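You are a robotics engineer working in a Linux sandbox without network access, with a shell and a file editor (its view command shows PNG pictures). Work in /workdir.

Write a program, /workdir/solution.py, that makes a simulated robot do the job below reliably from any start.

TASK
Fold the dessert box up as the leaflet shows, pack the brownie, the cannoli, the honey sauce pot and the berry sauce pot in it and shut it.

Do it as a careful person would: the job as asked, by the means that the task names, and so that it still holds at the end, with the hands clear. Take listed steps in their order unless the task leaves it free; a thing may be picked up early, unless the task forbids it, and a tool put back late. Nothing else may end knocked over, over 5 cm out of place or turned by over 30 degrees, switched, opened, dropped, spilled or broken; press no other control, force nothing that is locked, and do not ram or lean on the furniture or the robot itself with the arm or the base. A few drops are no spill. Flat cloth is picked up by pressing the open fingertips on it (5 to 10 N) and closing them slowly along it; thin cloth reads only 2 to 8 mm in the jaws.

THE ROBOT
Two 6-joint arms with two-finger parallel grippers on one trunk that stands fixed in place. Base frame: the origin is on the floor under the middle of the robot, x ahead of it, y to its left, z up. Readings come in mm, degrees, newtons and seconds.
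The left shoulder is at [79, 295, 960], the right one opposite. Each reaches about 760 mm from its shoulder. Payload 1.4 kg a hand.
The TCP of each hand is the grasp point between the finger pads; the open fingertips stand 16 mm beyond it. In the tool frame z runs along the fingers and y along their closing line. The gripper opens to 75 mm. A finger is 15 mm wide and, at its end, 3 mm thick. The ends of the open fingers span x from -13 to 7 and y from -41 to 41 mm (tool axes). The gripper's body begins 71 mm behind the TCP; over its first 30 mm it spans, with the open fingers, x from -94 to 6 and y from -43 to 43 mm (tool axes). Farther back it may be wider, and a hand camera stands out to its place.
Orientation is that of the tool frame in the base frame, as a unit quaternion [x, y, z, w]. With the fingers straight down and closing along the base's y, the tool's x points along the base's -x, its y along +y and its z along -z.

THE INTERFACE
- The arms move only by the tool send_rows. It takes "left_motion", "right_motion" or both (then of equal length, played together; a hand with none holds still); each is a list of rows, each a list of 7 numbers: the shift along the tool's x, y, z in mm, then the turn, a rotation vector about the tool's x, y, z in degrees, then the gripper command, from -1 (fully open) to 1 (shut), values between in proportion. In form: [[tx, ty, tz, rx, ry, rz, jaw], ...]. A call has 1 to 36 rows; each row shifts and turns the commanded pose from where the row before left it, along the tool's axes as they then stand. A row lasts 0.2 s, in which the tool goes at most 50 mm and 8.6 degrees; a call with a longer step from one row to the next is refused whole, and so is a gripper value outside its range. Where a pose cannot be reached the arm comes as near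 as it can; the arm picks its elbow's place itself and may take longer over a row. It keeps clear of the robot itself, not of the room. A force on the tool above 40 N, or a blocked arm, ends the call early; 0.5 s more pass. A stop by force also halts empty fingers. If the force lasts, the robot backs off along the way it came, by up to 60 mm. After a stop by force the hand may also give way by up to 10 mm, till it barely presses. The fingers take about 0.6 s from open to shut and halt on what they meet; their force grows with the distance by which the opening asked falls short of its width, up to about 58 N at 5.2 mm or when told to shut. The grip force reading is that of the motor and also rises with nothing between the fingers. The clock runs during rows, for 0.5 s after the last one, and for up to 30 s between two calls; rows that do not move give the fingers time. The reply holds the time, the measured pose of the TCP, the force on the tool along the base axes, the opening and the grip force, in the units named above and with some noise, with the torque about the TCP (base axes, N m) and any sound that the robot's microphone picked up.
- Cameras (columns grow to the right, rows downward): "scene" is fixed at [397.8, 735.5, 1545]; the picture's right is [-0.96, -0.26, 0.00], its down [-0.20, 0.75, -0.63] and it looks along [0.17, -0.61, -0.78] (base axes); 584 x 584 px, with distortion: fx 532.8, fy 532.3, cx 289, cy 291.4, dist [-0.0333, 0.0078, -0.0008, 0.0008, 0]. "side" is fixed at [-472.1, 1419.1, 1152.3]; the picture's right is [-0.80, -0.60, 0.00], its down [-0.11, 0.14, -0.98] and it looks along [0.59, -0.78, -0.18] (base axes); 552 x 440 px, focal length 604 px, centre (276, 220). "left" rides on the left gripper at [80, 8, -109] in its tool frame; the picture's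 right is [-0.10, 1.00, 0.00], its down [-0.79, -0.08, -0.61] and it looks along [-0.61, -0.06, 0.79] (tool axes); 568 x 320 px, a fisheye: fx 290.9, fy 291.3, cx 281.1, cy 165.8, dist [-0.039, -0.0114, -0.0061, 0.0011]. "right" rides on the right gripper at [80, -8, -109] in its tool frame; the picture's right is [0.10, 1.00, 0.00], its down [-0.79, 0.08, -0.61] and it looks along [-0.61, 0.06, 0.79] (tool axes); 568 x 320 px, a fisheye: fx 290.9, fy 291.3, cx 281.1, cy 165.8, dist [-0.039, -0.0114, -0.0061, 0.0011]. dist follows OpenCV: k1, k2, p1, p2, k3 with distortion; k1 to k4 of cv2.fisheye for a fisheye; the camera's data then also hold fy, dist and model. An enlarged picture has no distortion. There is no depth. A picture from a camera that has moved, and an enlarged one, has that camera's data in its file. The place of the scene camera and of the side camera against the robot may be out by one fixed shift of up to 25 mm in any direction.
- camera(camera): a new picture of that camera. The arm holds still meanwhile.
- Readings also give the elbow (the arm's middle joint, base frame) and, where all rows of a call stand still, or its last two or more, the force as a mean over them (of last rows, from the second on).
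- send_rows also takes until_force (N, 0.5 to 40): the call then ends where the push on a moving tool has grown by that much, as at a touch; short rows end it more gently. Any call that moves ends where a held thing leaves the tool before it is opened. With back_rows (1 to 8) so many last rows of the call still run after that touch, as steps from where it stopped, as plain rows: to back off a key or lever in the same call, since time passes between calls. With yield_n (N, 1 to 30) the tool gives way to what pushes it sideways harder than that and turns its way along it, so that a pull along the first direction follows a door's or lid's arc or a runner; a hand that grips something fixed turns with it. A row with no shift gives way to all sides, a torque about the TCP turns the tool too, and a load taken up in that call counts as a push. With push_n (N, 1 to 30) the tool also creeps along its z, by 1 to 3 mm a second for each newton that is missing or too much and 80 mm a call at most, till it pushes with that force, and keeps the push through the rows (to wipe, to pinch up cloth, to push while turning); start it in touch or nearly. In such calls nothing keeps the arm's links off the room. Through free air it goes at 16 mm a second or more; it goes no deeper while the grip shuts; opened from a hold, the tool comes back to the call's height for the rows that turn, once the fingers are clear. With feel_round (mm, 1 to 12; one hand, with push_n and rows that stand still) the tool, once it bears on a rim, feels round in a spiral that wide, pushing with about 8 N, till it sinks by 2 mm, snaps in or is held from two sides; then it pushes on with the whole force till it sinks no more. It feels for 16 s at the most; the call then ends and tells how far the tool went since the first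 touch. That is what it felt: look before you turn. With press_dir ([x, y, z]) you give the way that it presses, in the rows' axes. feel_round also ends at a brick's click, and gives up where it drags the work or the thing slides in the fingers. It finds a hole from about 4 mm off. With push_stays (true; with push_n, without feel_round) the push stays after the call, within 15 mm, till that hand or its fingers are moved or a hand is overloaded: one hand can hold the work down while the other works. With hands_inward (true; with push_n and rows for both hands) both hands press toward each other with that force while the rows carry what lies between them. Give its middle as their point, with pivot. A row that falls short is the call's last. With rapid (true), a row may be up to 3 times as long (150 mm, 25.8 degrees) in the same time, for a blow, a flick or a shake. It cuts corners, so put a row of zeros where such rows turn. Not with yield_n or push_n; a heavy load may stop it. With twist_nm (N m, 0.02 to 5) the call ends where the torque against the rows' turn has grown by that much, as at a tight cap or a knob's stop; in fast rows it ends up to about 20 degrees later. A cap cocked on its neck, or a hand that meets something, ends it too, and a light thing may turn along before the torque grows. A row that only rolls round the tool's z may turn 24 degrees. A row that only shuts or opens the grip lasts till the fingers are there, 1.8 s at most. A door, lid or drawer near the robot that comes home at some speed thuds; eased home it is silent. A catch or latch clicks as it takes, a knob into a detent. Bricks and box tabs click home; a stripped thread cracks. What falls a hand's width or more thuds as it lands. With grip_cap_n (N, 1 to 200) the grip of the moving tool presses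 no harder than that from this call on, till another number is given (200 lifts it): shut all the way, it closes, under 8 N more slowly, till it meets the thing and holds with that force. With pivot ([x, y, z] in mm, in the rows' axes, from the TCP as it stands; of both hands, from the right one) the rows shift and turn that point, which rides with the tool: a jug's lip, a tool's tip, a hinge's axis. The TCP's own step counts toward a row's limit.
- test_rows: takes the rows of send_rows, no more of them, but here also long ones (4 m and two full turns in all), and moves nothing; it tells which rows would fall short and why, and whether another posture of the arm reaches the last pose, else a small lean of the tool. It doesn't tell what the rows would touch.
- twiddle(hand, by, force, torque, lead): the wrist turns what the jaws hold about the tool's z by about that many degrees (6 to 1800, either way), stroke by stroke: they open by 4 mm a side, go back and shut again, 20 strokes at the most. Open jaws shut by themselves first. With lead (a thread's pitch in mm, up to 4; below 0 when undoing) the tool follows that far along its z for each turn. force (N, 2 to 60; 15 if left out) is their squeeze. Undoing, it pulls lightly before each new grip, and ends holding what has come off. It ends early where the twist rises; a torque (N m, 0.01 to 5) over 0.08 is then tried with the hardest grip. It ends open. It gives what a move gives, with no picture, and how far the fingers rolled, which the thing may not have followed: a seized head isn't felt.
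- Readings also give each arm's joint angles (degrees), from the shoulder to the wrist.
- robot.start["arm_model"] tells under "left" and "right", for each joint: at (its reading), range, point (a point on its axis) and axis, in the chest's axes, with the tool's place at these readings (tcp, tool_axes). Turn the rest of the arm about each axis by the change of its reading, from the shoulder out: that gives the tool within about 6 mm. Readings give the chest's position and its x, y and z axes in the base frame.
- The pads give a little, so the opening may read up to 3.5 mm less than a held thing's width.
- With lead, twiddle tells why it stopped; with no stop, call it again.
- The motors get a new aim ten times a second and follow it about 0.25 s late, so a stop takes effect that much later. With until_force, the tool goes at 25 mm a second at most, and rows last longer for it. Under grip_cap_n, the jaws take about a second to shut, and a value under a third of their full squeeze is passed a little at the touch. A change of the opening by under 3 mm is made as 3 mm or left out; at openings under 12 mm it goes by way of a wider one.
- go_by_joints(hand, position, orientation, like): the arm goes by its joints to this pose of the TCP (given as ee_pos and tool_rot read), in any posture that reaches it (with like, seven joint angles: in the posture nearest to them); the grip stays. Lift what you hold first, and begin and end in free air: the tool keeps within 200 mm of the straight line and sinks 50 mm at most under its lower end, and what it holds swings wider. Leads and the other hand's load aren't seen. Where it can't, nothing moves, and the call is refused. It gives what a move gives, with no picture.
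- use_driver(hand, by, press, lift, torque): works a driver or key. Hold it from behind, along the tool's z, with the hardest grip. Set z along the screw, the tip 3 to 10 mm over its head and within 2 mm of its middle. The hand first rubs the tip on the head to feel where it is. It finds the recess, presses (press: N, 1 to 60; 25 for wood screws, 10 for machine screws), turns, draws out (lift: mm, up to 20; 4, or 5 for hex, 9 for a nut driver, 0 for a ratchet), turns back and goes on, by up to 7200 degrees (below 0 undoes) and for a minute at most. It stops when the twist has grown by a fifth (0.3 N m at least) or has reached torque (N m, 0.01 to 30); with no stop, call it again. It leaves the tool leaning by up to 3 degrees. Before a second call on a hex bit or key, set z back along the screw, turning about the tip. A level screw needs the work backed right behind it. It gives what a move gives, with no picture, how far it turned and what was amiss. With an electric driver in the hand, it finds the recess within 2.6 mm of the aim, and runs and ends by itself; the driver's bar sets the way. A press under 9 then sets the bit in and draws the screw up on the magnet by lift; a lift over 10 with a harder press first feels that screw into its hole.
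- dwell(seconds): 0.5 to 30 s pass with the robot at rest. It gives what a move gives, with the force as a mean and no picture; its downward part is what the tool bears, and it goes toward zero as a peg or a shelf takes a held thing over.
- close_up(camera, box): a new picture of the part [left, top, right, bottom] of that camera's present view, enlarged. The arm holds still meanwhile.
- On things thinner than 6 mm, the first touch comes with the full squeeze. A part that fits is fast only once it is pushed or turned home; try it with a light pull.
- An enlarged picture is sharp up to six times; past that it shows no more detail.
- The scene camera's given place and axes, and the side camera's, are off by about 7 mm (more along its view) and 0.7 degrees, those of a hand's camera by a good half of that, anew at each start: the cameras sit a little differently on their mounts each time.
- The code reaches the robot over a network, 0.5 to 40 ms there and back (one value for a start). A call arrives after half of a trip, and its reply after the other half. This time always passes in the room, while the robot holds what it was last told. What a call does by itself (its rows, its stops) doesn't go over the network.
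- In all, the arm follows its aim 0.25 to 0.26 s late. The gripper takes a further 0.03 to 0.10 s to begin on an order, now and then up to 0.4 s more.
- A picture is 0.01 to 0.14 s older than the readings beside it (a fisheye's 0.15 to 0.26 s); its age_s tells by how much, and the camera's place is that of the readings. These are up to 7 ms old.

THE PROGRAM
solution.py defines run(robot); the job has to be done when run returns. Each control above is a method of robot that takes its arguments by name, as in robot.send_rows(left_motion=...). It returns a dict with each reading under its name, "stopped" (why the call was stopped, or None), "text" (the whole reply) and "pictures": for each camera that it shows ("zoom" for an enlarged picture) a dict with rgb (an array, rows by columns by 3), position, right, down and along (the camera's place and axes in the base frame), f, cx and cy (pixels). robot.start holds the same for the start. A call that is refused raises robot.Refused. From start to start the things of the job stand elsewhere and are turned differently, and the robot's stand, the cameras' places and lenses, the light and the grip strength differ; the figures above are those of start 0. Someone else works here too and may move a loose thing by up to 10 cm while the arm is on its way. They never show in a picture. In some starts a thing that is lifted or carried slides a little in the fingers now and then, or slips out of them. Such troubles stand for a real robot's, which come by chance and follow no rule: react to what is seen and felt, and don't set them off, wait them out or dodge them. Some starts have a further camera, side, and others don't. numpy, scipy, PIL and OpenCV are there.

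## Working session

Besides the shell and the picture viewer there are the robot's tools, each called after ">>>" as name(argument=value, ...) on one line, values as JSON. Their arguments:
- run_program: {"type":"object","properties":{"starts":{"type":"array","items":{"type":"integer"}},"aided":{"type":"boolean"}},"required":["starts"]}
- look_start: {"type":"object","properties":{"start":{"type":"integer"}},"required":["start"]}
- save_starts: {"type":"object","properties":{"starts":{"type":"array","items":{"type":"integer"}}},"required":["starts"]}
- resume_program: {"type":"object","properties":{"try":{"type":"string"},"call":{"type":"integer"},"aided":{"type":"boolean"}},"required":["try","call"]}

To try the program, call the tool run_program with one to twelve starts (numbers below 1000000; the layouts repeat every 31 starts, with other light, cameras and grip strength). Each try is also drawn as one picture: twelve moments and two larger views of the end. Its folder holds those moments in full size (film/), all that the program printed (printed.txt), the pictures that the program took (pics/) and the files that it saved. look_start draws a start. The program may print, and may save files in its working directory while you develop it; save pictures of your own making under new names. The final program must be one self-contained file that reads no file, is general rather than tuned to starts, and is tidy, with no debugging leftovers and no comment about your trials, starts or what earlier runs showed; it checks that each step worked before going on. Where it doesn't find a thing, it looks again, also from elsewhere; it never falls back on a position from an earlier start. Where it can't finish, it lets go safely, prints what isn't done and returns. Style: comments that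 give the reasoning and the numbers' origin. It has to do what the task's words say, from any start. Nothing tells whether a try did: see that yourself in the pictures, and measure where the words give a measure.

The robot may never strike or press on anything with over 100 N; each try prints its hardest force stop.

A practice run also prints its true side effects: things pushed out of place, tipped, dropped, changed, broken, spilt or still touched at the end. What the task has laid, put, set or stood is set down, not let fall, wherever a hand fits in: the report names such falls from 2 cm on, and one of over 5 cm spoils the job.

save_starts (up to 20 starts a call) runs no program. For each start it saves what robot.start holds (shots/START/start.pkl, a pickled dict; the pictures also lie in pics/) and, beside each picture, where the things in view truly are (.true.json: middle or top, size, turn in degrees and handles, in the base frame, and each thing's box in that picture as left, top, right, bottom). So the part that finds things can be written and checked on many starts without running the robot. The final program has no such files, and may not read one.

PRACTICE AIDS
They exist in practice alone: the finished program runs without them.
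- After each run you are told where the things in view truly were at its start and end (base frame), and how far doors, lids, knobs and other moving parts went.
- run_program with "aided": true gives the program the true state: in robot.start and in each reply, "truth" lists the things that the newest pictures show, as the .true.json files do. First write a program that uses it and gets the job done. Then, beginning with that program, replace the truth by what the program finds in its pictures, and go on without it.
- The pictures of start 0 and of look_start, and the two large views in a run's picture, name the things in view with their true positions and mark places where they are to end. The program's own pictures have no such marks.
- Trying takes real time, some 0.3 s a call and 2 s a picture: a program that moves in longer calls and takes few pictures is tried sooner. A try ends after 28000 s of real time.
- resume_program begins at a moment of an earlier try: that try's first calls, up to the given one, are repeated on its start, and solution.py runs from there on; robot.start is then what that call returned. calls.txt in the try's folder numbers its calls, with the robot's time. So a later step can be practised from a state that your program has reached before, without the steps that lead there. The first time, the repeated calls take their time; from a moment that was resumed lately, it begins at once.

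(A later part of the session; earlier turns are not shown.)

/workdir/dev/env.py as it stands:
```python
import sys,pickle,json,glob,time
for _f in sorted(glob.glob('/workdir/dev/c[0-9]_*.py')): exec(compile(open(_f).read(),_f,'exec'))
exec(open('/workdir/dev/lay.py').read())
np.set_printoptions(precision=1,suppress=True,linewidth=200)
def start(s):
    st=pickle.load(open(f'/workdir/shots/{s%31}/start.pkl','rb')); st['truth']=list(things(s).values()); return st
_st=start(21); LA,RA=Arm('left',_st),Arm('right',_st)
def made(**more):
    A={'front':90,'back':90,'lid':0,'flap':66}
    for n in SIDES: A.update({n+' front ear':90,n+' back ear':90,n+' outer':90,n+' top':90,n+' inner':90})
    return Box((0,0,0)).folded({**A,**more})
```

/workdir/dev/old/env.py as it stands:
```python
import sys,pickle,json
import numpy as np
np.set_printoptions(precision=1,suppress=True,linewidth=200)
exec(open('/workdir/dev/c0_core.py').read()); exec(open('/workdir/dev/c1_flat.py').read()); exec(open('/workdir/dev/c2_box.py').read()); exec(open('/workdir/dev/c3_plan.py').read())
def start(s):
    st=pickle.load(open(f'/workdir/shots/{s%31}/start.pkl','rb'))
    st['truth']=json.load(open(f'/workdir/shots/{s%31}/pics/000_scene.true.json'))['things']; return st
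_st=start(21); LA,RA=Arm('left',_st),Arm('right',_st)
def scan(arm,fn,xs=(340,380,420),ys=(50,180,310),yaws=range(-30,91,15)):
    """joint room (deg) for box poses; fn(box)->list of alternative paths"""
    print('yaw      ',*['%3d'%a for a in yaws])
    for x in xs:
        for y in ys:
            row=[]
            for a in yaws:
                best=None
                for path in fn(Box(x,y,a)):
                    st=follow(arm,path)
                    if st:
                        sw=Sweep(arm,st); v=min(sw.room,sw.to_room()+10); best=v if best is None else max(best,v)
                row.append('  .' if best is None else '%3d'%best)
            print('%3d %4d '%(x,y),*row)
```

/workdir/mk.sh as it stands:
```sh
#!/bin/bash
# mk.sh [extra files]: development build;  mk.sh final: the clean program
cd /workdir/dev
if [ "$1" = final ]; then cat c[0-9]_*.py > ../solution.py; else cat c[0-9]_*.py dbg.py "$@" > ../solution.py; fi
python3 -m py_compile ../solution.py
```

```bash
cd /workdir && cat dev/c0_core.py
```

```text
"""Fold the dessert box, pack it and shut it.

Lengths are in mm, angles in degrees and forces in N. The arms are soft and their readings some
degrees off, so they are first calibrated against the flat blank, and forces are made by aiming
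beyond the goal. The box is too light to stay put: one hand holds it while the other folds, and
it is slid to wherever both reach best. After each fold, a model of the box is fitted to the
pictures, and a fold that has not taken is made again.
"""
import re
from collections import namedtuple
from functools import partial
from itertools import product

import cv2
import numpy as np
from scipy.ndimage import map_coordinates
from scipy.optimize import least_squares
from scipy.sparse.csgraph import dijkstra
from scipy.spatial.distance import cdist

X, Y, Z = np.eye(3)
SIDES = {'left': 1, 'right': -1}
TABLE = 740.0      # height of the table top; the hands are calibrated against what lies on it
CARD = 2.8         # thickness of the board


class Failed(Exception):
    """A step could not be brought to its end."""


# ---------------------------------------------------------------- geometry

def unit(v):
    v = np.asarray(v, float)
    return v / np.linalg.norm(v)


def cross(a, b):
    a, b = np.asarray(a, float), np.asarray(b, float)
    return a[..., [1, 2, 0]] * b[..., [2, 0, 1]] - a[..., [2, 0, 1]] * b[..., [1, 2, 0]]


def turn(w):
    """Rotation matrix of a rotation vector in degrees."""
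    return cv2.Rodrigues(np.radians(np.asarray(w, float)))[0]


def rot(axis, deg):
    return turn(unit(axis) * deg)


def rotvec(R):
    """Rotation vector in degrees of a rotation matrix."""
    v = np.array([R[2, 1] - R[1, 2], R[0, 2] - R[2, 0], R[1, 0] - R[0, 1]]) / 2
    s, c = np.sqrt(v @ v), (np.trace(R) - 1) / 2
    if s < 1e-6:
        return np.degrees(v if c > 0 else cv2.Rodrigues(R)[0].ravel())
    return np.degrees(v * np.arctan2(s, c) / s)


def from_quat(q):
    x, y, z, w = unit(q)
    return np.array([[1 - 2 * (y * y + z * z), 2 * (x * y - z * w), 2 * (x * z + y * w)],
                     [2 * (x * y + z * w), 1 - 2 * (x * x + z * z), 2 * (y * z - x * w)],
                     [2 * (x * z - y * w), 2 * (y * z + x * w), 1 - 2 * (x * x + y * y)]])


def axes(z, x):
    """Tool orientation with the fingers along z and their straight edge towards x."""
    z, x = unit(z), np.asarray(x, float)
    x = unit(x - z * (x @ z))
    return np.column_stack([x, cross(z, x), z])


def sin(deg):
    return np.sin(np.radians(deg))


def cos(deg):
    return np.cos(np.radians(deg))


def azimuth(v):
    return np.degrees(np.arctan2(v[1], v[0]))


DOWN = axes(-Z, -X)


def leaning(towards, tilt, roll=0):
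    """Tool orientation whose fingers point down and by `tilt` to this azimuth; unrolled, the
    camera is on the side that the fingers point away from."""
    return rot(Z, towards) @ rot(Y, -tilt) @ rot(Z, roll) @ DOWN


def astride(out, tilt, side, along=0):
    """Tool orientation whose jaws close in the upright plane through `out`. The fingers point
    down, by `tilt` against `out` and by `along` out of that plane; `side` is that of the camera."""
    axis = cross(Z, out)
    return rot(axis, tilt) @ rot(out, along) @ axes(-Z, side * axis)


# ---------------------------------------------------------------- arms

JOINTS = [0, 1, 3, 4, 5, 6]     # the readings list seven joints, of which the third is fixed
TIP = 16.0                      # the fingertips stand this far beyond the TCP
# A joint rests short of its aim by friction / stiffness (degrees); the aim leads it by as much.
SLACK = np.array([0.3, 1.6, 0.95, 1.2, 0.95, 1.0])
# Stiffness of the joints (N m / rad), from how far they give under a known push.
STIFF = np.array([80, 80, 80, 10, 10, 10.0])
MOST_LEAD = 135, 17.5   # mm, degrees; from 150 and 20 on, the robot takes the arm for blocked
NO_FORCE = np.zeros(6)
FLEX = 0.1      # the links give by this share more, which the motors' readings do not show
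# Unknown errors of an arm and their likely size: six joint zeros (degrees), shift (mm) and turn
# of the whole arm against the table, shift and turn of the camera on its mount.
ERRORS = np.array([2, 2, 2, 3, 3, 3, 15, 15, 10, .7, .7, 2, 3, 3, 3, .4, .4, .4])
MIDDLE = np.array([400, 100, TABLE])    # the point that this turn is about


class Arm:
    """Kinematics of one arm. Poses are those of the point midway between the fingertips."""

    def __init__(self, name, start):
        self.name, self.side = name, SIDES[name]
        model = start['arm_model'][name]
        chest, origin = np.array(start['chest axes']).T, np.array(start['chest position'])
        self.at = np.array(model['at'])[JOINTS]
        self.limits = np.array(model['range'])[JOINTS]
        self.points = np.array(model['point'])[JOINTS] @ chest.T + origin
        self.axes = np.array([unit(chest @ a) for a in np.array(model['axis'])[JOINTS]])
        tool = chest @ np.array(model['tool_axes']).T
        self.R0 = axes(tool[:, 2], tool[:, 0])
        self.p0 = chest @ model['tcp'] + origin + TIP * self.R0[:, 2]
        self.errors = np.zeros(len(ERRORS))
        self.read(start)
        camera, (p, R) = View(start['pictures'][name]), self.reading
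        self.mount = R.T @ (camera.p - p), R.T @ camera.R
        self.aim = self.reading         # the commanded pose, which the rows shift and turn
        self.goal = self.q.copy()       # where the joints are meant to be
        self.way = np.zeros(6)          # the way each joint last went
        self.trim = np.zeros(6)         # what the readings have shown to be missing in the aim
        self.force = np.zeros(6)
        self.gap = self.width
        self.lost = False               # whether the robot has changed the commanded pose
        self.load = np.zeros((0, 4))    # balls that fill what the hand carries

    def read(self, reply):
        R = from_quat(reply[self.name + '_tool_rot'])
        self.reading = np.array(reply[self.name + '_ee_pos']) + TIP * R[:, 2], R
        self.q = np.array(reply[self.name + '_joint angles'], float)[JOINTS]
        self.width = reply[self.name + '_grip_width']
        self.felt = np.array(reply[self.name + '_force'])

    def chain(self, q):
        """Pose as the robot reckons it, with each joint's place and axis."""
        R, t = np.eye(3), np.zeros(3)
        P, A = np.zeros((6, 3)), np.zeros((6, 3))
        for i in range(6):
            P[i], A[i] = R @ self.points[i] + t, R @ self.axes[i]
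            R = R @ turn(self.axes[i] * (q[i] - self.at[i]))
            t = P[i] - R @ self.points[i]
        return R @ self.p0 + t, R @ self.R0, P, A

    def true(self, q, errors=None):
        """The same with the calibrated errors put in."""
        e = self.errors if errors is None else errors
        p, R, P, A = self.chain(q + e[:6])
        W = turn(e[9:12])
        shift = MIDDLE + e[6:9] - W @ MIDDLE
        return W @ p + shift, W @ R, P @ W.T + shift, A @ W.T

    def pose(self):
        return self.true(self.q - FLEX * self.lead(self.q, self.force))[:2]

    def missing(self):
        """The further force that would bring the fingertips from where they are to their goal."""
        p, _, P, A = self.true(self.goal)
        J = cross(A, p - P).T
        return np.linalg.solve(J / (1000 * STIFF) @ J.T + 0.3 * np.eye(3), p - self.pose()[0])

    def solve(self, p, R, q, errors=None):
        """Joint readings that put the fingertips at (p, R), or None if out of range."""
        q = np.array(q, float)
        for _ in range(25):
            p0, R0, P, A = self.true(q, errors)
            miss = np.r_[p - p0, 200 * np.radians(rotvec(R @ R0.T))]
            if np.abs(miss).max() < 0.05:
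                return q
            J = np.vstack([cross(A, p0 - P).T, 200 * A.T])
            step = np.degrees(np.linalg.solve(J.T @ J + 25 * np.eye(6), J.T @ miss))
            q = np.clip(q + step * min(1, 25 / np.abs(step).max()), *self.limits.T)
        return None

    def room(self, q):
        """Degrees left to the nearest joint limit; the stretched elbow counts as one."""
        return min((q - self.limits[:, 0]).min(), (self.limits[:, 1] - q).min(), q[2] - 22)

    def lead(self, q, force):
        """How far the aim must lie beyond the joints for the fingertips to exert this force (N) and
        moment (N mm)."""
        p, _, P, A = self.true(q)
        return np.degrees((cross(A, p - P) @ force[:3] + A @ force[3:]) / 1000 / STIFF)

    def trace(self, path, speed):
        """Joint goals, one for each row, through the poses (p, R[, gap[, force]]) of a path."""
        q, gap, force = self.goal, self.gap, self.force
        p, R = self.true(q)[:2]
        steps = []
        for pose in path:
            p1, R1 = np.asarray(pose[0], float), pose[1]
            gap1 = gap if len(pose) < 3 or pose[2] is None else pose[2]
            force1 = np.r_[pose[3] if len(pose) > 3 else [], np.zeros(6)][:6]
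            w = rotvec(R1 @ R.T)
            n = int(np.ceil(max(np.linalg.norm(p1 - p) / (0.2 * speed), np.linalg.norm(w) / min(7, speed / 12),
                                np.linalg.norm((force1 - force)[:3]) / 5, 1e-6)))
            for t in np.arange(1, n + 1) / n:
                q = self.solve(p + t * (p1 - p), turn(t * w) @ R, q)
                if q is None:
                    raise Failed('the %s arm does not reach %s' % (self.name, np.round(p1)))
                steps.append((q, gap1, force + t * (force1 - force)))
            p, R, gap, force = p1, R1, gap1, force1
        return self.eased(steps)

    def eased(self, steps):
        """A joint that is stopped short coasts on through its friction; so a long last step comes in three."""
        (q0, _, force0), (q, gap, force) = ([(self.goal, None, self.force)] + steps)[-2:]
        shares = (0.55, 0.85, 1) if np.abs(q - q0)[:3].max() > 1.2 else (1,)
        return steps[:-1] + [(q0 + t * (q - q0), gap, force0 + t * (force - force0)) for t in shares]

    def rows(self, steps):
        """Rows that lead the joints to these goals against their friction."""
        rows = []
        for q, gap, force in steps:
            change = q - self.goal
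            way = np.where(np.abs(change) > 0.08, np.sign(change), self.way)
            self.trim[way != self.way] = 0
            self.goal, self.way, self.gap, self.force = q, way, gap, force
            lead, (p, R) = (1 + FLEX) * self.lead(q, force), self.chain(q)[:2]
            for share in np.arange(1, 0, -0.03):
                aim = q + way * SLACK + self.trim + share * lead
                p1, R1 = self.chain(np.clip(aim, self.limits[:, 0] + 2, self.limits[:, 1] - 2))[:2]
                if np.linalg.norm(p1 - p) < MOST_LEAD[0] and np.linalg.norm(rotvec(R1 @ R.T)) < MOST_LEAD[1]:
                    break
            p, R = self.aim
            shift, w = (p1 - TIP * R1[:, 2]) - (p - TIP * R[:, 2]), rotvec(R.T @ R1)
            n = int(np.ceil(max(np.linalg.norm(shift) / 49, np.linalg.norm(w) / 8.5, 1e-6)))
            for i in range(n):
                rows.append([float(v) for v in (*(R @ turn(w * i / n)).T @ shift / n, *w / n,
                                                np.clip(1 - gap / 37.5, -1, 1))])
            self.aim = p1, R1
        return rows


class Rig:
    """The robot: moves the arms along paths and takes pictures."""

    def __init__(self, robot):
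        self.robot = robot
        self.left, self.right = Arm('left', robot.start), Arm('right', robot.start)
        self.arms = (self.left, self.right)
        self.reply = robot.start
        self.clicks = 0

    def other(self, arm):
        return self.right if arm is self.left else self.left

    def send(self, steps, persist=False, **options):
        """Play steps (joint goals, gap, force) for the arms given. With `persist`, go on after the
        jolt of card that snaps through, which the robot feels as a blow."""
        count = max(map(len, steps.values()))
        steps = {arm: s + s[-1:] * (count - len(s)) for arm, s in steps.items()}
        done = resumed = 0
        while done < count:
            rows, index = {arm: [] for arm in steps}, []
            while done + len(set(index)) < count and len(index) < 32:
                i = done + len(set(index))
                new = {arm: arm.rows([s[i]]) for arm, s in steps.items()}
                most = max(map(len, new.values()))
                for arm, r in new.items():
                    rows[arm] += r + [[0.0] * 6 + r[-1][6:]] * (most - len(r))
                index += [i] * most
            before = {arm: arm.reading for arm in self.arms}
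            self.reply = self.robot.send_rows(**{a.name + '_motion': r for a, r in rows.items()}, **options)
            text, stopped = self.reply['text'], self.reply['stopped']
            self.clicks += text.count('click')
            for arm in self.arms:
                arm.read(self.reply)
            done = index[-1] + 1
            short = [arm for arm in rows if arm.name + ' hand out of reach' in text]
            if not stopped and not short:
                continue
            meant = {arm: (arm.goal, arm.gap, arm.force) for arm in self.arms}
            for arm in self.arms if stopped else short:     # the measured pose has become the commanded one
                arm.aim, arm.goal, arm.lost = arm.reading if arm in rows else before[arm], arm.q.copy(), True
                arm.way, arm.trim, arm.force = np.zeros(6), np.zeros(6), np.zeros(6)
            row = re.search(r'row (\d+).*(left the tool%s)' % ('|passed its limit' if persist else ''), stopped or '')
            if not row or resumed > 3 or any(len(arm.load) for arm in rows):
                raise Failed(stopped or 'out of reach')
            # Card that slides out of the jaws is no fault. Go on from that row; the stop has let
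            # both hands go slack, so build their forces up anew.
            done = min(index[min(int(row[1]), len(index)) - 1], count - 1)
            steps = {**{arm: [m] * count for arm, m in meant.items() if m[2].any()}, **steps}
            n = int(max(np.linalg.norm(s[done][2][:3]) for s in steps.values()) / 4) + 1
            steps = {arm: [(*s[done][:2], s[done][2] * (i + 1) / n) for i in range(n)] + s[done + 1:]
                     for arm, s in steps.items()}
            count, done, resumed = n + count - done - 1, 0, resumed + 1

    def regain(self, arm):
        """Command the pose that the hand has, so that the commanded pose is known again."""
        reply, name = self.reply, arm.name
        try:
            self.reply = self.robot.go_by_joints(hand=name, position=reply[name + '_ee_pos'],
                                                 orientation=reply[name + '_tool_rot'],
                                                 like=reply[name + '_joint angles'])
        except self.robot.Refused:
            return
        arm.aim, arm.goal, arm.way, arm.lost = arm.reading, arm.q.copy(), np.zeros(6), False
        arm.read(self.reply)

    def move(self, paths, speed=200, wait=0, **options):
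        """Play a path for each of the arms given; wait adds rows at rest."""
        steps = {arm: arm.trace(path, speed) for arm, path in paths.items()}
        self.send({arm: s + s[-1:] * wait for arm, s in steps.items()}, **options)

    def dwell(self, seconds):
        self.reply = self.robot.dwell(seconds=seconds)
        for arm in self.arms:
            arm.read(self.reply)

    def push(self, arm, paths, speed=100, most=26):
        """Play paths against a spring: each makes up for the force that the last one lacked."""
        extra = np.zeros(6)
        for path in paths:
            path = [(p, R, gap, force + extra) for p, R, gap, force in path]
            path = [(p, R, gap, force * min(1, most / (np.linalg.norm(force[:3]) + 1e-6))) for p, R, gap, force in path]
            self.move({arm: path}, speed)
            extra[:3] += 0.7 * arm.missing()

    def swing(self, arm, goals, gap=None, wait=0):
        """Go through these joint readings in straight lines in joint space."""
        line = [arm.goal]
        for q in goals:
            n = 1
            while True:     # as few rows as keep each within the robot's limits
                leg = [line[-1] + (q - line[-1]) * t for t in np.arange(n + 1) / n]
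                poses = [arm.chain(v)[:2] for v in leg]
                worst = max(max(np.linalg.norm(b[0] - a[0]) / 45, np.linalg.norm(rotvec(b[1] @ a[1].T)) / 8)
                            for a, b in zip(poses, poses[1:]))
                if worst <= 1:
                    break
                n = max(n + 1, int(n * worst))
            line += leg[1:]
        steps = arm.eased([(v, arm.gap if gap is None else gap, NO_FORCE) for v in line[1:]])
        self.send({arm: steps + steps[-1:] * wait})

    def settle(self, arm, within=2):
        """Work the joints that rest off their goal closer to it. Only for a hand in free air."""
        for _ in range(3):
            if np.linalg.norm(arm.true(arm.goal)[0] - arm.pose()[0]) < within:
                return
            miss = arm.goal - arm.q
            way = np.where(np.abs(miss) > 0.15, np.sign(miss), arm.way)
            arm.trim = np.clip(np.where(way == arm.way, arm.trim + 0.8 * miss, 0), -1.5, 1.5)
            arm.way = way
            self.send({arm: [(arm.goal, arm.gap, arm.force)]})

    def let_go(self, arm, gap, back=70):
        """Open the jaws, creeping back meanwhile so that they come off the card, and draw away."""
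        p, R = arm.true(arm.goal)[:2]
        for far in (back, 0.7 * back, 0.4 * back, 4):       # as far as the arm can
            try:
                steps = arm.trace([(p - d * R[:, 2], R, gap) for d in (1, 2, 3, 4, far)], 150)
            except Failed:
                continue
            return self.send({arm: steps})
        raise Failed('the %s hand cannot draw back' % arm.name)

    def look(self, arm):
        """A picture from this hand's camera, with what is needed to place it."""
        return hand_view(arm, self.robot.camera(camera=arm.name)['pictures'][arm.name])


# ---------------------------------------------------------------- cameras

class View:
    """A picture with the place of its camera; the columns of R are right, down and along."""

    def __init__(self, picture):
        self.rgb = picture['rgb']
        self.p = np.array(picture['position'], float)
        self.R = np.column_stack([picture[k] for k in ('right', 'down', 'along')]).astype(float)
        self.f = np.array([picture['f'], picture.get('fy', picture['f'])])
        self.centre = np.array([picture['cx'], picture['cy']])
        self.dist = picture.get('dist')
        self.fisheye = picture.get('model') == 'fisheye'
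        self.smooth = cv2.GaussianBlur(self.rgb.astype(np.float32), (0, 0), 0.7)

    def project(self, points, place=None):
        p, R = place or (self.p, self.R)
        x, y, z = np.moveaxis((points - p) @ R, -1, 0)
        k = self.dist
        if self.fisheye:
            r = np.hypot(x, y) + 1e-9
            t = np.arctan2(r, z)
            t2 = np.minimum(t, 1.3) ** 2
            s = t * (1 + t2 * (k[0] + t2 * (k[1] + t2 * (k[2] + t2 * k[3])))) / r
            a, b = x * s, y * s
        else:
            z = np.maximum(z, 1e-3)
            a, b = x / z, y / z
            if k is not None:
                r2 = np.minimum(a * a + b * b, 1.5)
                g = 1 + r2 * (k[0] + r2 * (k[1] + r2 * k[4]))
                a, b = (a * g + 2 * k[2] * a * b + k[3] * (r2 + 2 * a * a),
                        b * g + k[2] * (r2 + 2 * b * b) + 2 * k[3] * a * b)
        return np.stack([a, b], -1) * self.f + self.centre

    def inside(self, pixels, margin=3):
        size = np.array(self.rgb.shape[1::-1])
        return ((pixels > margin) & (pixels < size - 1 - margin)).all(-1)

    def colours(self, pixels):
        return np.stack([map_coordinates(self.smooth[..., k], [pixels[..., 1], pixels[..., 0]], order=1)
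                         for k in range(3)], -1)


def hand_view(arm, picture):
    view = View(picture)
    R = view.R @ arm.mount[1].T      # the camera's given place tells where the hand was read to be
    view.name, view.arm = arm.name, arm
    view.q = arm.solve(view.p - R @ arm.mount[0], R, arm.q, np.zeros(len(ERRORS)))
    if view.q is None:
        view.q = arm.q.copy()
    view.p, view.R = camera_place(view, arm.errors)
    return view


def camera_place(view, errors):
    p, R = view.arm.true(view.q, errors)[:2]
    return p + R @ (view.arm.mount[0] + errors[12:15]), R @ turn(errors[15:18]) @ view.arm.mount[1]


# ---------------------------------------------------------------- clearance

def hand_balls(gap, side):
    """Balls (x, y, z, radius) that fill the hand, from the fingertips, in tool axes."""
    balls = []
    for s in (-1, 1):
        y = gap / 2
        balls += [(x, s * (y + dy), z, r) for x, dy, z, r in (
            (4, 2, -2, 2.5), (-3, 2, -2, 2.5), (3, 3, -14, 4), (-14, 3, -14, 4), (1, 5, -30, 6), (-13, 5, -30, 6),
            (-27, 5, -30, 6), (-1, 9, -47, 8), (-21, 9, -47, 8), (-41, 9, -47, 8),
            (-5, 14, -67, 12), (-31, 14, -67, 12), (-57, 14, -69, 12), (-84, 14, -74, 10))]
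        balls += [(x, s * 30, -93, 15) for x in (-8, -44, -80)]
    balls += [(-8, 0, -93, 15), (-88, 0, -103, 20), (-44, 0, -120, 31), (-44, 0, -155, 31),
              (10, 4 * side, -148, 7), (35, 5 * side, -146, 7), (60, 6 * side, -143, 7), (90, 8 * side, -138, 21)]
    return np.array(balls, float)


def arm_balls(arm, q, gap):
    """Centres and radii of balls that fill the hand and the arm. The forearm is cranked at the elbow."""
    p, R, P, A = arm.true(q)
    hand = np.vstack([hand_balls(gap, arm.side), arm.load])
    wrist = P[4] + A[4] * ((P[5] - P[4]) @ A[4])     # where the last two axes meet
    crank = P[2] + 62 * unit(cross(P[3] - P[2], A[2]))
    link = [(wrist, 33), (wrist + 1.2 * (P[4] - wrist), 33), (P[3] + 12 * A[3], 35), (P[3] - 12 * A[3], 35)]
    link += [(P[3] + t * (crank - P[3]), 30 + 10 * t) for t in (0.17, 0.34, 0.51, 0.68, 0.85)] + [((P[2] + crank) / 2, 55)]
    link += [(P[2] + t * (P[1] - P[2]), 38) for t in (0.1, 0.3, 0.5, 0.7)]
    return (np.vstack([hand[:, :3] @ R.T + p, [c for c, _ in link]]), np.r_[hand[:, 3], [r for _, r in link]])
```

```bash
cd /workdir && sed -n 295,337p dev/c6_job.py; cat dev/c4_wares.py; cat dev/my.sh
```

```text
        box = box.folded({'front': 85})
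        return self.choose(arm, options, lambda o: ends(ear_parts(box, arm, wall, o))[:-2], beside, [box], UPPER + ['back'])

    def plan_sweep(self, arm, box, beside):
        options = [(abs(abs(a) - 10) / 10, (k, a)) for k in (1, -1) for a in (0, 10, -10, 20, -20, 30, -30)]

        def path(option):
            parts = sweep_parts(box, arm, option)
            return [parts[1][0]] + ends(parts)[:-1]
        return self.choose(arm, options, path, beside, [box.folded({'back': 88})], UPPER)

    def arrange_for_flap(self, arm, angle):
        def work(box, beside):
            plans = [self.plan_sweep(arm, box, beside)]
            for wall in ('back', 'front'):
                if plans[-1].score > -30 and box.angles['%s %s ear' % (arm.name, wall)] < 75:
                    plans.append(self.plan_ear(arm, wall, box, beside))
            return together(*plans)
        self.arrange(FOR_FLAP[arm.name], work, *self.holder(arm), angle)

    def fold_ear(self, arm, wall):
        """A loose front wall is held at 85 meanwhile: upright, its ear would wedge on the side flap."""
        self.arrange_for_flap(arm, 90 if self.locked else 85)
        above, behind, *push, away = ear_parts(self.box, arm, wall, self.best(self.plan_ear(arm, wall, self.box, self.beside(arm))))
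        self.travel(arm, above[0])
        self.move({arm: behind}, 150)
        self.settle(arm, 4)
        self.push(arm, push, 100, 5)
        self.dwell(9)
        self.move({arm: away}, 200)
        self.expect({'%s %s ear' % (arm.name, wall): 92})

    def lift_side(self, arm):
        """The holder tips the box, so that a fingertip gets under the side flap. A loose front wall
        leans out at first, which lifts its ear off the flap; then its edge stops the flap upright."""
        self.arrange_for_flap(arm, 91 if self.locked else 85)
        grip, box, leant = self.grip, self.box, 91 if self.locked else 80
        option, before = self.best(self.plan_sweep(arm, box, self.beside(arm))), grip.locate(box).place
        parts = sweep_parts(box, arm, option)
        self.travel(arm, parts[0][0])
        self.move({grip.arm: [grip.pose(box, 91, lift=lift) for lift in (0, 25, 55)]}, 80)
        self.move({arm: parts[1]}, 100)
        self.move({grip.arm: [grip.pose(box, 91, lift=25), grip.pose(box, leant, 2), grip.pose(box, leant, 19)], arm: parts[2]}, 70, wait=1)


# ---------------------------------------------------------------- the things to pack

BOARD = 12      # height of the board that the things stand on
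# Length, width and height; the squeeze (soft food dents from 7 N); the place in the box, clear of
# where the wings and the tuck flap come down; and the likeness that other things do not reach.
Ware = namedtuple('Ware', 'length width height squeeze slot likeness')
WARES = {'brownie': Ware(50, 46, 20, 4, (30, 36), 0.45), 'cannoli': Ware(86, 27, 22, 4, (32, -36), 0.62),
         'honey sauce pot': Ware(44, 44, 21, 6, (-29, 35), 0.72), 'berry sauce pot': Ware(44, 44, 21, 6, (-29, -35), 0.6)}


def clasp(foot, heading, tilt, lean, gap):
    """The fingers on both sides of a thing, their tips 5 to 8 mm above what it stands on. They
    are tilted towards `heading`, across which they close, and lean to the left of it."""
    R = rot(Z, heading) @ rot(X, lean) @ leaning(0, tilt)
    return foot + (11.5 if lean else 13) * Z + 6.5 * R[:, 2], R, gap, NO_FORCE


def pack_path(box, name, tilt, gap):
    """In over the front wall and down to the thing's place. The hand's body is 100 mm deep, so it
    is tilted to stay off the lid. The cannoli comes down midway between the brownie and the wall."""
    x, y = WARES[name].slot
    if name == 'cannoli':
        way = [(0, y - 5, 74), (22, y - 5, 34), (x, y - 5, 9), (x, y, 0)]
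        return [clasp(box(np.add(p, CARD * Z)), box.place[2] + 90, tilt, -20, gap) for p in way]
    way = ([(-5, 74, 36), (20, 34, 36), (x, 9, 36), (x, 0, 36)] if x > 0 else
           [(x + 4, 74, 26), (x + 2, 40, 21), (x, 9, 17), (x, 0, 17)])
    return [clasp(box([x, y, CARD + z]), box.place[2], tilt, 0, gap) for x, z, tilt in way]


def ramp(value, low, high):
    return np.clip((value - low) / (high - low), 0, 1)


def ware_colours(name, colour, parting):
    """How well each spot of a map suits this thing (0 to 1), and how well the ground round it: the
    brown board or the table. Colours count against the board's, which takes out the camera's cast.
    The pots' lids may glare nearly white; the brownie differs from the board only by its sugar."""
    level = np.log(colour + 5, dtype=np.float32)
    warm = parting - tint(colour)
    board = (warm > 0.4) & (warm < 1.3) & (np.abs(level @ [0.5, -1, 0.5] - 0.03) < 0.13) & (colour[..., 1] > 25)
    around = cv2.blur(np.dstack([level, np.ones_like(level[..., 0])]) * board[..., None], (81, 81))
    red, green, blue = np.moveaxis(level - around[..., :3] / (around[..., 3:] + 1e-6), -1, 0)
    purple = (red + blue) / 2 - green
    if name == 'brownie':
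        grain = np.sqrt(np.abs(cv2.cornerMinEigenVal(cv2.GaussianBlur(colour[..., 1], (0, 0), 0.8), 5)))
        suits = ramp(grain / np.percentile(np.r_[grain[board], 99], 35), 1.8, 3.5) * ramp(warm, 0.15, 0.3) * ramp(-np.abs(purple), -0.2, -0.1)
        suits *= ramp(-green, -0.6, -0.4) * ramp(green, -0.9, -0.6) * ramp(blue - green, -0.2, -0.08)
    elif name == 'berry sauce pot':
        suits = ramp(purple, -0.06, 0) * ramp(-warm, -0.45, -0.3) * np.maximum(ramp(green, 0.2, 0.4), ramp(purple, 0.1, 0.2))
    else:
        suits = np.maximum(ramp(green, 0.2, 0.4) * ramp(warm, 0.15, 0.3), ramp(green - blue, 0.12, 0.3)) * ramp(-purple, -0.08, 0)
    return np.float32(suits), np.float32((board | sort_colours(colour, parting)[0]) * (1 - suits))


def find_ware(view, parting, name, middle, reach, headings=range(0, 180, 10)):
    """Where within reach of a point the thing's top is best filled by its looks and has bare ground
    round it. Gives how well (0 to 1), its foot, and the heading of its long side."""
    ware, cell, best = WARES[name], 1 if reach < 20 else 2, (0, None, None)
    rise = ware.height / 2 if name == 'cannoli' else ware.height
    line = np.arange(-reach - 60, reach + 61, cell)
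    grid = np.stack(np.broadcast_arrays(middle[0] + line[:, None], middle[1] + line, TABLE + BOARD + rise), -1)
    suits, ground = ware_colours(name, from_above(view, grid), parting)
    slant = (view.p - middle)[:2] / (view.p[2] - grid[0, 0, 2])        # the foot shows shifted towards the camera

    def filled(points):
        shape = np.zeros((2 * (70 // cell) + 1,) * 2, np.uint8)
        return cv2.fillConvexPoly(shape, cv2.convexHull(np.int32((points[:, ::-1] / cell + 70 // cell) * 16)), 1, shift=4)
    for heading in [0] if 'pot' in name else headings:
        if 'pot' in name:
            top = ware.width / 2 * np.array([(cos(a), sin(a)) for a in range(0, 360, 15)])
        else:
            top = np.array(list(product((-0.5, 0.5), repeat=2))) * (ware.length, ware.width) @ rot(Z, heading)[:2, :2].T
        whole = filled(np.vstack([top, 0.9 * top + (2 * rise - ware.height + 3) * slant]))
        ring = cv2.dilate(whole, cv2.getStructuringElement(cv2.MORPH_ELLIPSE, (16 // cell + 1,) * 2)) - whole
        inner = slice(60 // cell, -60 // cell)
        fit = np.prod([cv2.filter2D(v, -1, np.float32(k / k.sum()))[inner, inner] for v, k in ((suits, filled(top)), (ground, ring))], 0)
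        if fit.max() > best[0]:
            best = fit.max(), grid[inner, inner].reshape(-1, 3)[fit.argmax()] - rise * Z, heading
    score, foot, heading = best
    if score and cell > 1:
        return find_ware(view, parting, name, foot, 10, heading + np.arange(-10, 11, 2))
    if score:       # a thing that has slipped may stand on the table itself
        circle = foot + 40 * np.array([(cos(a), sin(a), 0) for a in range(0, 360, 15)])
        if sort_colours(from_above(view, circle[None]), parting)[0].mean() > 0.6:
            foot = foot - BOARD * np.r_[slant, 1]
    return score, foot, heading
#!/bin/bash
# my.sh run start [from-heading]
f=/workdir/runs/$(printf %03d $1)_start$2/my.txt; echo "== $2"
sed -n "/^# ${3:-the}/,\$p" $f | sed 's/the commanded pose is now the.*//; s/(the readings are.*//; s/\[ */[/g; s/  */ /g; s/\. / /g; s/\.\]/]/g; s/off \[-\?[01] -\?[01] -\?[01]\] //; s/ until box//; s/stopped in row/row/' | grep -v '^trying again: row' | cut -c1-${W:-130} | uniq
```

```bash
cd /workdir && export OMP_NUM_THREADS=1 OPENBLAS_NUM_THREADS=1 && ./mk.sh && tail -3 solution.py && timeout 500 python3 dev/fake.py 2 7 2>&1 | tail -5
```

```text
    except Exception: print(traceback.format_exc()[-900:])
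    finally: pickle.dump(job.robot.log,open('log.pkl','wb'))
LAB=Lab
2 640s 26cpu 136MB tf(385,186,50):15/27 n4 rw(420,295,-4):15/105 n26 L L rw(410,130,5):11/51 n2 R pb(430,90,33):20/28 n5 L R rw(435,110,-20):19/43 n2 L L
7 607s 17cpu 148MB tf(400,166,50):13/23 n5 rw(420,215,-4):15/54 n2 R L lw(410,90,4):19/69 n5 R R L ll(435,110,-20):11/71 n2
```

>>> run_program(starts=[33,35,36,38,39,41,42,44,46,47,49,51], aided=true)

```text
start 33: the program ran to its end; ended at 737 s after 400 calls; force stops 0; side effects: none; picture: runs/071_start33/film.png
truly, at the start (base frame, mm): dessert box middle [376.0, 271.0, 741.0], turned -54.0 degrees; brownie middle [468.0, -131.0, 762.0], turned -89.0 degrees; dessert box inside top [379.0, 273.0, 743.0], turned -54.0 degrees; cannoli middle [541.0, -110.0, 763.0], turned -77.0 degrees; honey sauce pot middle [389.0, -107.0, 762.0], turned -81.0 degrees; berry sauce pot middle [333.0, -171.0, 762.0], turned -81.0 degrees; dessert box front wall middle [298.0, 214.0, 741.0], turned to 0.0 degrees (shut 90.0, open 0.0); dessert box right front ear middle [373.0, 110.0, 741.0], turned to -0.0 degrees (shut 90.0, open 0.0); dessert box right outer wall middle [455.0, 160.0, 741.0], turned to 0.0 degrees (shut 90.0, open 0.0); dessert box left front ear middle [224.0, 320.0, 741.0], turned to -0.0 degrees (shut 90.0, open 0.0); dessert box back wall middle [455.0, 327.0, 741.0], turned to -0.0 degrees (shut 90.0, open 0.0); dessert box left outer wall middle [297.0, 381.0, 741.0], turned to 0.0 degrees (shut 90.0, open 0.0); dessert box right wall top middle [476.0, 131.0, 741.0], turned to 0.0 degrees (shut 90.0, open 0.0); dessert box right back ear middle [528.0, 221.0, 741.0], turned to 0.0 degrees (shut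 90.0, open 0.0); dessert box right inner wall middle [497.0, 102.0, 741.0], turned to 0.0 degrees (shut 90.0, open 0.0); dessert box left wall top middle [276.0, 410.0, 741.0], turned to 0.0 degrees (shut 90.0, open 0.0)
truly, at the end (base frame, mm): dessert box middle [502.0, 83.0, 741.0], turned -54.0 degrees; brownie middle [468.0, -131.0, 762.0], turned -89.0 degrees; dessert box inside top [505.0, 85.0, 743.0], turned -54.0 degrees; cannoli middle [541.0, -110.0, 763.0], turned -77.0 degrees; honey sauce pot middle [389.0, -107.0, 762.0], turned -81.0 degrees; berry sauce pot middle [333.0, -171.0, 762.0], turned -81.0 degrees; dessert box left lid wing middle [499.0, 225.0, 868.0], turned to -1.3 degrees (shut 90.0, open 0.0); dessert box left wall top middle [443.0, 164.0, 806.0], turned to 94.5 degrees (shut 90.0, open 0.0); dessert box left outer wall middle [441.0, 166.0, 774.0], turned to 89.6 degrees (shut 90.0, open 0.0); dessert box left back ear middle [472.0, 185.0, 773.0], turned to 89.6 degrees (shut 90.0, open 0.0); dessert box left inner wall middle [445.0, 161.0, 774.0], turned to 84.8 degrees (shut 90.0, open 0.0); dessert box left front ear middle [414.0, 143.0, 773.0], turned to 89.6 degrees (shut 90.0, open 0.0); dessert board middle [432.0, -126.0, 746.0], turned -81.0 degrees; dessert box tuck flap middle [561.0, 126.0, 945.0], turned to 67.8 degrees (shut 90.0, open 0.0); dessert box lid middle [567.0, 130.0, 867.0], turned to -13.5 degrees (shut 90.0, open 0.0)
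truly, parts that move: dessert box front wall turns from 90 (shut) to 0 (open) degrees: 0 at the start, 0 to 114.1 on the way, 90 at the end; dessert box right front ear turns from 90 (shut) to 0 (open) degrees: -0 at the start, -0 to 148.7 on the way, 89.6 at the end; dessert box right outer wall turns from 90 (shut) to 0 (open) degrees: 0 at the start, -0.1 to 90.4 on the way, 89.6 at the end; dessert box left front ear turns from 90 (shut) to 0 (open) degrees: -0 at the start, -0 to 143.3 on the way, 89.6 at the end; dessert box back wall turns from 90 (shut) to 0 (open) degrees: -0 at the start, -0 to 162.5 on the way, 89.5 at the end; dessert box left outer wall turns from 90 (shut) to 0 (open) degrees: 0 at the start, 0 to 90.4 on the way, 89.6 at the end; dessert box right wall top turns from 90 (shut) to 0 (open) degrees: 0 at the start, -0.3 to 83.2 on the way, 81.2 at the end; dessert box right back ear turns from 90 (shut) to 0 (open) degrees: 0 at the start, -78.8 to 167.6 on the way, 89.6 at the end

start 35: the program ran to its end; ended at 1028 s after 614 calls; force stops 1, the hardest at 40 N; side effects: none; picture: runs/071_start35/film.png
truly, at the start (base frame, mm): dessert box middle [353.0, 314.0, 741.0], turned -82.0 degrees; brownie middle [476.0, -63.0, 762.0], turned -101.0 degrees; dessert box inside top [357.0, 315.0, 743.0], turned -82.0 degrees; cannoli middle [551.0, -56.0, 763.0], turned -89.0 degrees; honey sauce pot middle [402.0, -24.0, 762.0], turned -93.0 degrees; berry sauce pot middle [335.0, -76.0, 762.0], turned -93.0 degrees; dessert box right outer wall middle [371.0, 179.0, 741.0], turned to 0.0 degrees (shut 90.0, open 0.0); dessert box right front ear middle [276.0, 174.0, 741.0], turned to -0.0 degrees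 (shut 90.0, open 0.0); dessert box right wall top middle [376.0, 144.0, 741.0], turned to 0.0 degrees (shut 90.0, open 0.0); dessert box front wall middle [257.0, 301.0, 741.0], turned to 0.0 degrees (shut 90.0, open 0.0); dessert box right inner wall middle [381.0, 109.0, 741.0], turned to 0.0 degrees (shut 90.0, open 0.0); dessert box right back ear middle [465.0, 200.0, 741.0], turned to 0.0 degrees (shut 90.0, open 0.0); dessert box back wall middle [449.0, 327.0, 741.0], turned to -0.0 degrees (shut 90.0, open 0.0); dessert box left front ear middle [241.0, 428.0, 741.0], turned to -0.0 degrees (shut 90.0, open 0.0); dessert box left outer wall middle [334.0, 449.0, 741.0], turned to 0.0 degrees (shut 90.0, open 0.0); dessert box right lid wing middle [559.0, 225.0, 741.0], turned to 0.0 degrees (shut 90.0, open 0.0)
truly, at the end (base frame, mm): dessert box middle [439.0, 154.0, 742.0], turned -107.0 degrees; brownie middle [480.0, 186.0, 753.0], turned 167.0 degrees; dessert box inside top [443.0, 153.0, 743.0], turned -107.0 degrees; cannoli middle [473.0, 105.0, 754.0], turned -107.0 degrees; honey sauce pot middle [424.0, 197.0, 754.0], turned -117.0 degrees; berry sauce pot middle [410.0, 126.0, 754.0], turned -148.0 degrees; dessert box left front ear middle [434.0, 260.0, 773.0], turned to 89.6 degrees (shut 90.0, open 0.0); dessert box left wall top middle [468.0, 250.0, 806.0], turned to 94.8 degrees (shut 90.0, open 0.0); dessert box left lid wing middle [492.0, 229.0, 865.0], turned to 102.3 degrees (shut 90.0, open 0.0); dessert box left outer wall middle [469.0, 253.0, 774.0], turned to 89.6 degrees (shut 90.0, open 0.0); dessert box left inner wall middle [467.0, 246.0, 774.0], turned to 84.7 degrees (shut 90.0, open 0.0); dessert box front wall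 middle [378.0, 172.0, 774.0], turned to 89.8 degrees (shut 90.0, open 0.0); dessert box tuck flap middle [452.0, 150.0, 935.0], turned to 70.5 degrees (shut 90.0, open 0.0); dessert box left back ear middle [501.0, 240.0, 772.0], turned to 89.6 degrees (shut 90.0, open 0.0); dessert box lid middle [490.0, 139.0, 868.0], turned to 8.2 degrees (shut 90.0, open 0.0); dessert box right lid wing middle [442.0, 63.0, 865.0], turned to 102.1 degrees (shut 90.0, open 0.0)
truly, parts that move: dessert box right outer wall turns from 90 (shut) to 0 (open) degrees: 0 at the start, -0.1 to 90.4 on the way, 89.6 at the end; dessert box right front ear turns from 90 (shut) to 0 (open) degrees: -0 at the start, -0 to 147.7 on the way, 89.6 at the end; dessert box right wall top turns from 90 (shut) to 0 (open) degrees: 0 at the start, -0.1 to 91.2 on the way, 83.9 at the end; dessert box front wall turns from 90 (shut) to 0 (open) degrees: 0 at the start, 0 to 114.6 on the way, 89.8 at the end; dessert box right inner wall turns from 90 (shut) to 0 (open) degrees: 0 at the start, 0 to 112.3 on the way, 95.4 at the end; dessert box right back ear turns from 90 (shut) to 0 (open) degrees: 0 at the start, -77.4 to 158.3 on the way, 89.6 at the end; dessert box back wall turns from 90 (shut) to 0 (open) degrees: -0 at the start, -0.1 to 161.9 on the way, 91.1 at the end; dessert box left front ear turns from 90 (shut) to 0 (open) degrees: -0 at the start, -1.9 to 151 on the way, 89.6 at the end

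start 36: the program ran to its end; ended at 781 s after 434 calls; force stops 0; side effects: none; picture: runs/071_start36/film.png
truly, at the start (base frame, mm): dessert box middle [407.0, 167.0, 741.0], turned -89.0 degrees; brownie middle [471.0, -222.0, 762.0], turned -95.0 degrees; dessert box inside top [411.0, 167.0, 743.0], turned -89.0 degrees; cannoli middle [545.0, -207.0, 763.0], turned -83.0 degrees; honey sauce pot middle [394.0, -191.0, 762.0], turned -87.0 degrees; berry sauce pot middle [332.0, -249.0, 762.0], turned -87.0 degrees; dessert box right front ear middle [314.0, 36.0, 741.0], turned to -0.0 degrees (shut 90.0, open 0.0); dessert box front wall middle [310.0, 164.0, 741.0], turned to 0.0 degrees (shut 90.0, open 0.0); dessert box right outer wall middle [410.0, 31.0, 741.0], turned to 0.0 degrees (shut 90.0, open 0.0); dessert box right wall top middle [411.0, -5.0, 741.0], turned to 0.0 degrees (shut 90.0, open 0.0); dessert box right inner wall middle [411.0, -40.0, 741.0], turned to 0.0 degrees (shut 90.0, open 0.0); dessert box right back ear middle [505.0, 40.0, 741.0], turned to 0.0 degrees (shut 90.0, open 0.0); dessert box left front ear middle [309.0, 293.0, 741.0], turned to -0.0 degrees (shut 90.0, open 0.0); dessert box back wall middle [503.0, 169.0, 741.0], turned to -0.0 degrees (shut 90.0, open 0.0); dessert box left outer wall middle [404.0, 303.0, 741.0], turned to 0.0 degrees (shut 90.0, open 0.0); dessert box left wall top middle [403.0, 338.0, 741.0], turned to 0.0 degrees (shut 90.0, open 0.0)
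truly, at the end (base frame, mm): dessert box middle [462.0, 300.0, 741.0], turned -99.0 degrees; brownie middle [471.0, -222.0, 762.0], turned -95.0 degrees; dessert box inside top [466.0, 299.0, 743.0], turned -99.0 degrees; cannoli middle [545.0, -207.0, 763.0], turned -83.0 degrees; honey sauce pot middle [394.0, -191.0, 762.0], turned -87.0 degrees; berry sauce pot middle [332.0, -249.0, 762.0], turned -87.0 degrees; dessert box left front ear middle [405.0, 440.0, 769.0], turned to 1.1 degrees (shut 90.0, open 0.0); dessert box front wall middle [383.0, 313.0, 769.0], turned to 59.7 degrees (shut 90.0, open 0.0); dessert box tuck flap middle [493.0, 294.0, 943.0], turned to 60.3 degrees (shut 90.0, open 0.0); dessert box left lid wing middle [543.0, 404.0, 870.0], turned to 0.2 degrees (shut 90.0, open 0.0); dessert box left outer wall middle [484.0, 434.0, 742.0], turned to 0.5 degrees (shut 90.0, open 0.0); dessert box lid middle [524.0, 289.0, 869.0], turned to 7.3 degrees (shut 90.0, open 0.0); dessert box left wall top middle [490.0, 469.0, 742.0], turned to -0.0 degrees (shut 90.0, open 0.0); dessert box right front ear middle [391.0, 207.0, 783.0], turned to 83.3 degrees (shut 90.0, open 0.0); dessert box left inner wall middle [496.0, 504.0, 742.0], turned to -0.0 degrees (shut 90.0, open 0.0); dessert board middle [436.0, -214.0, 746.0], turned -87.0 degrees
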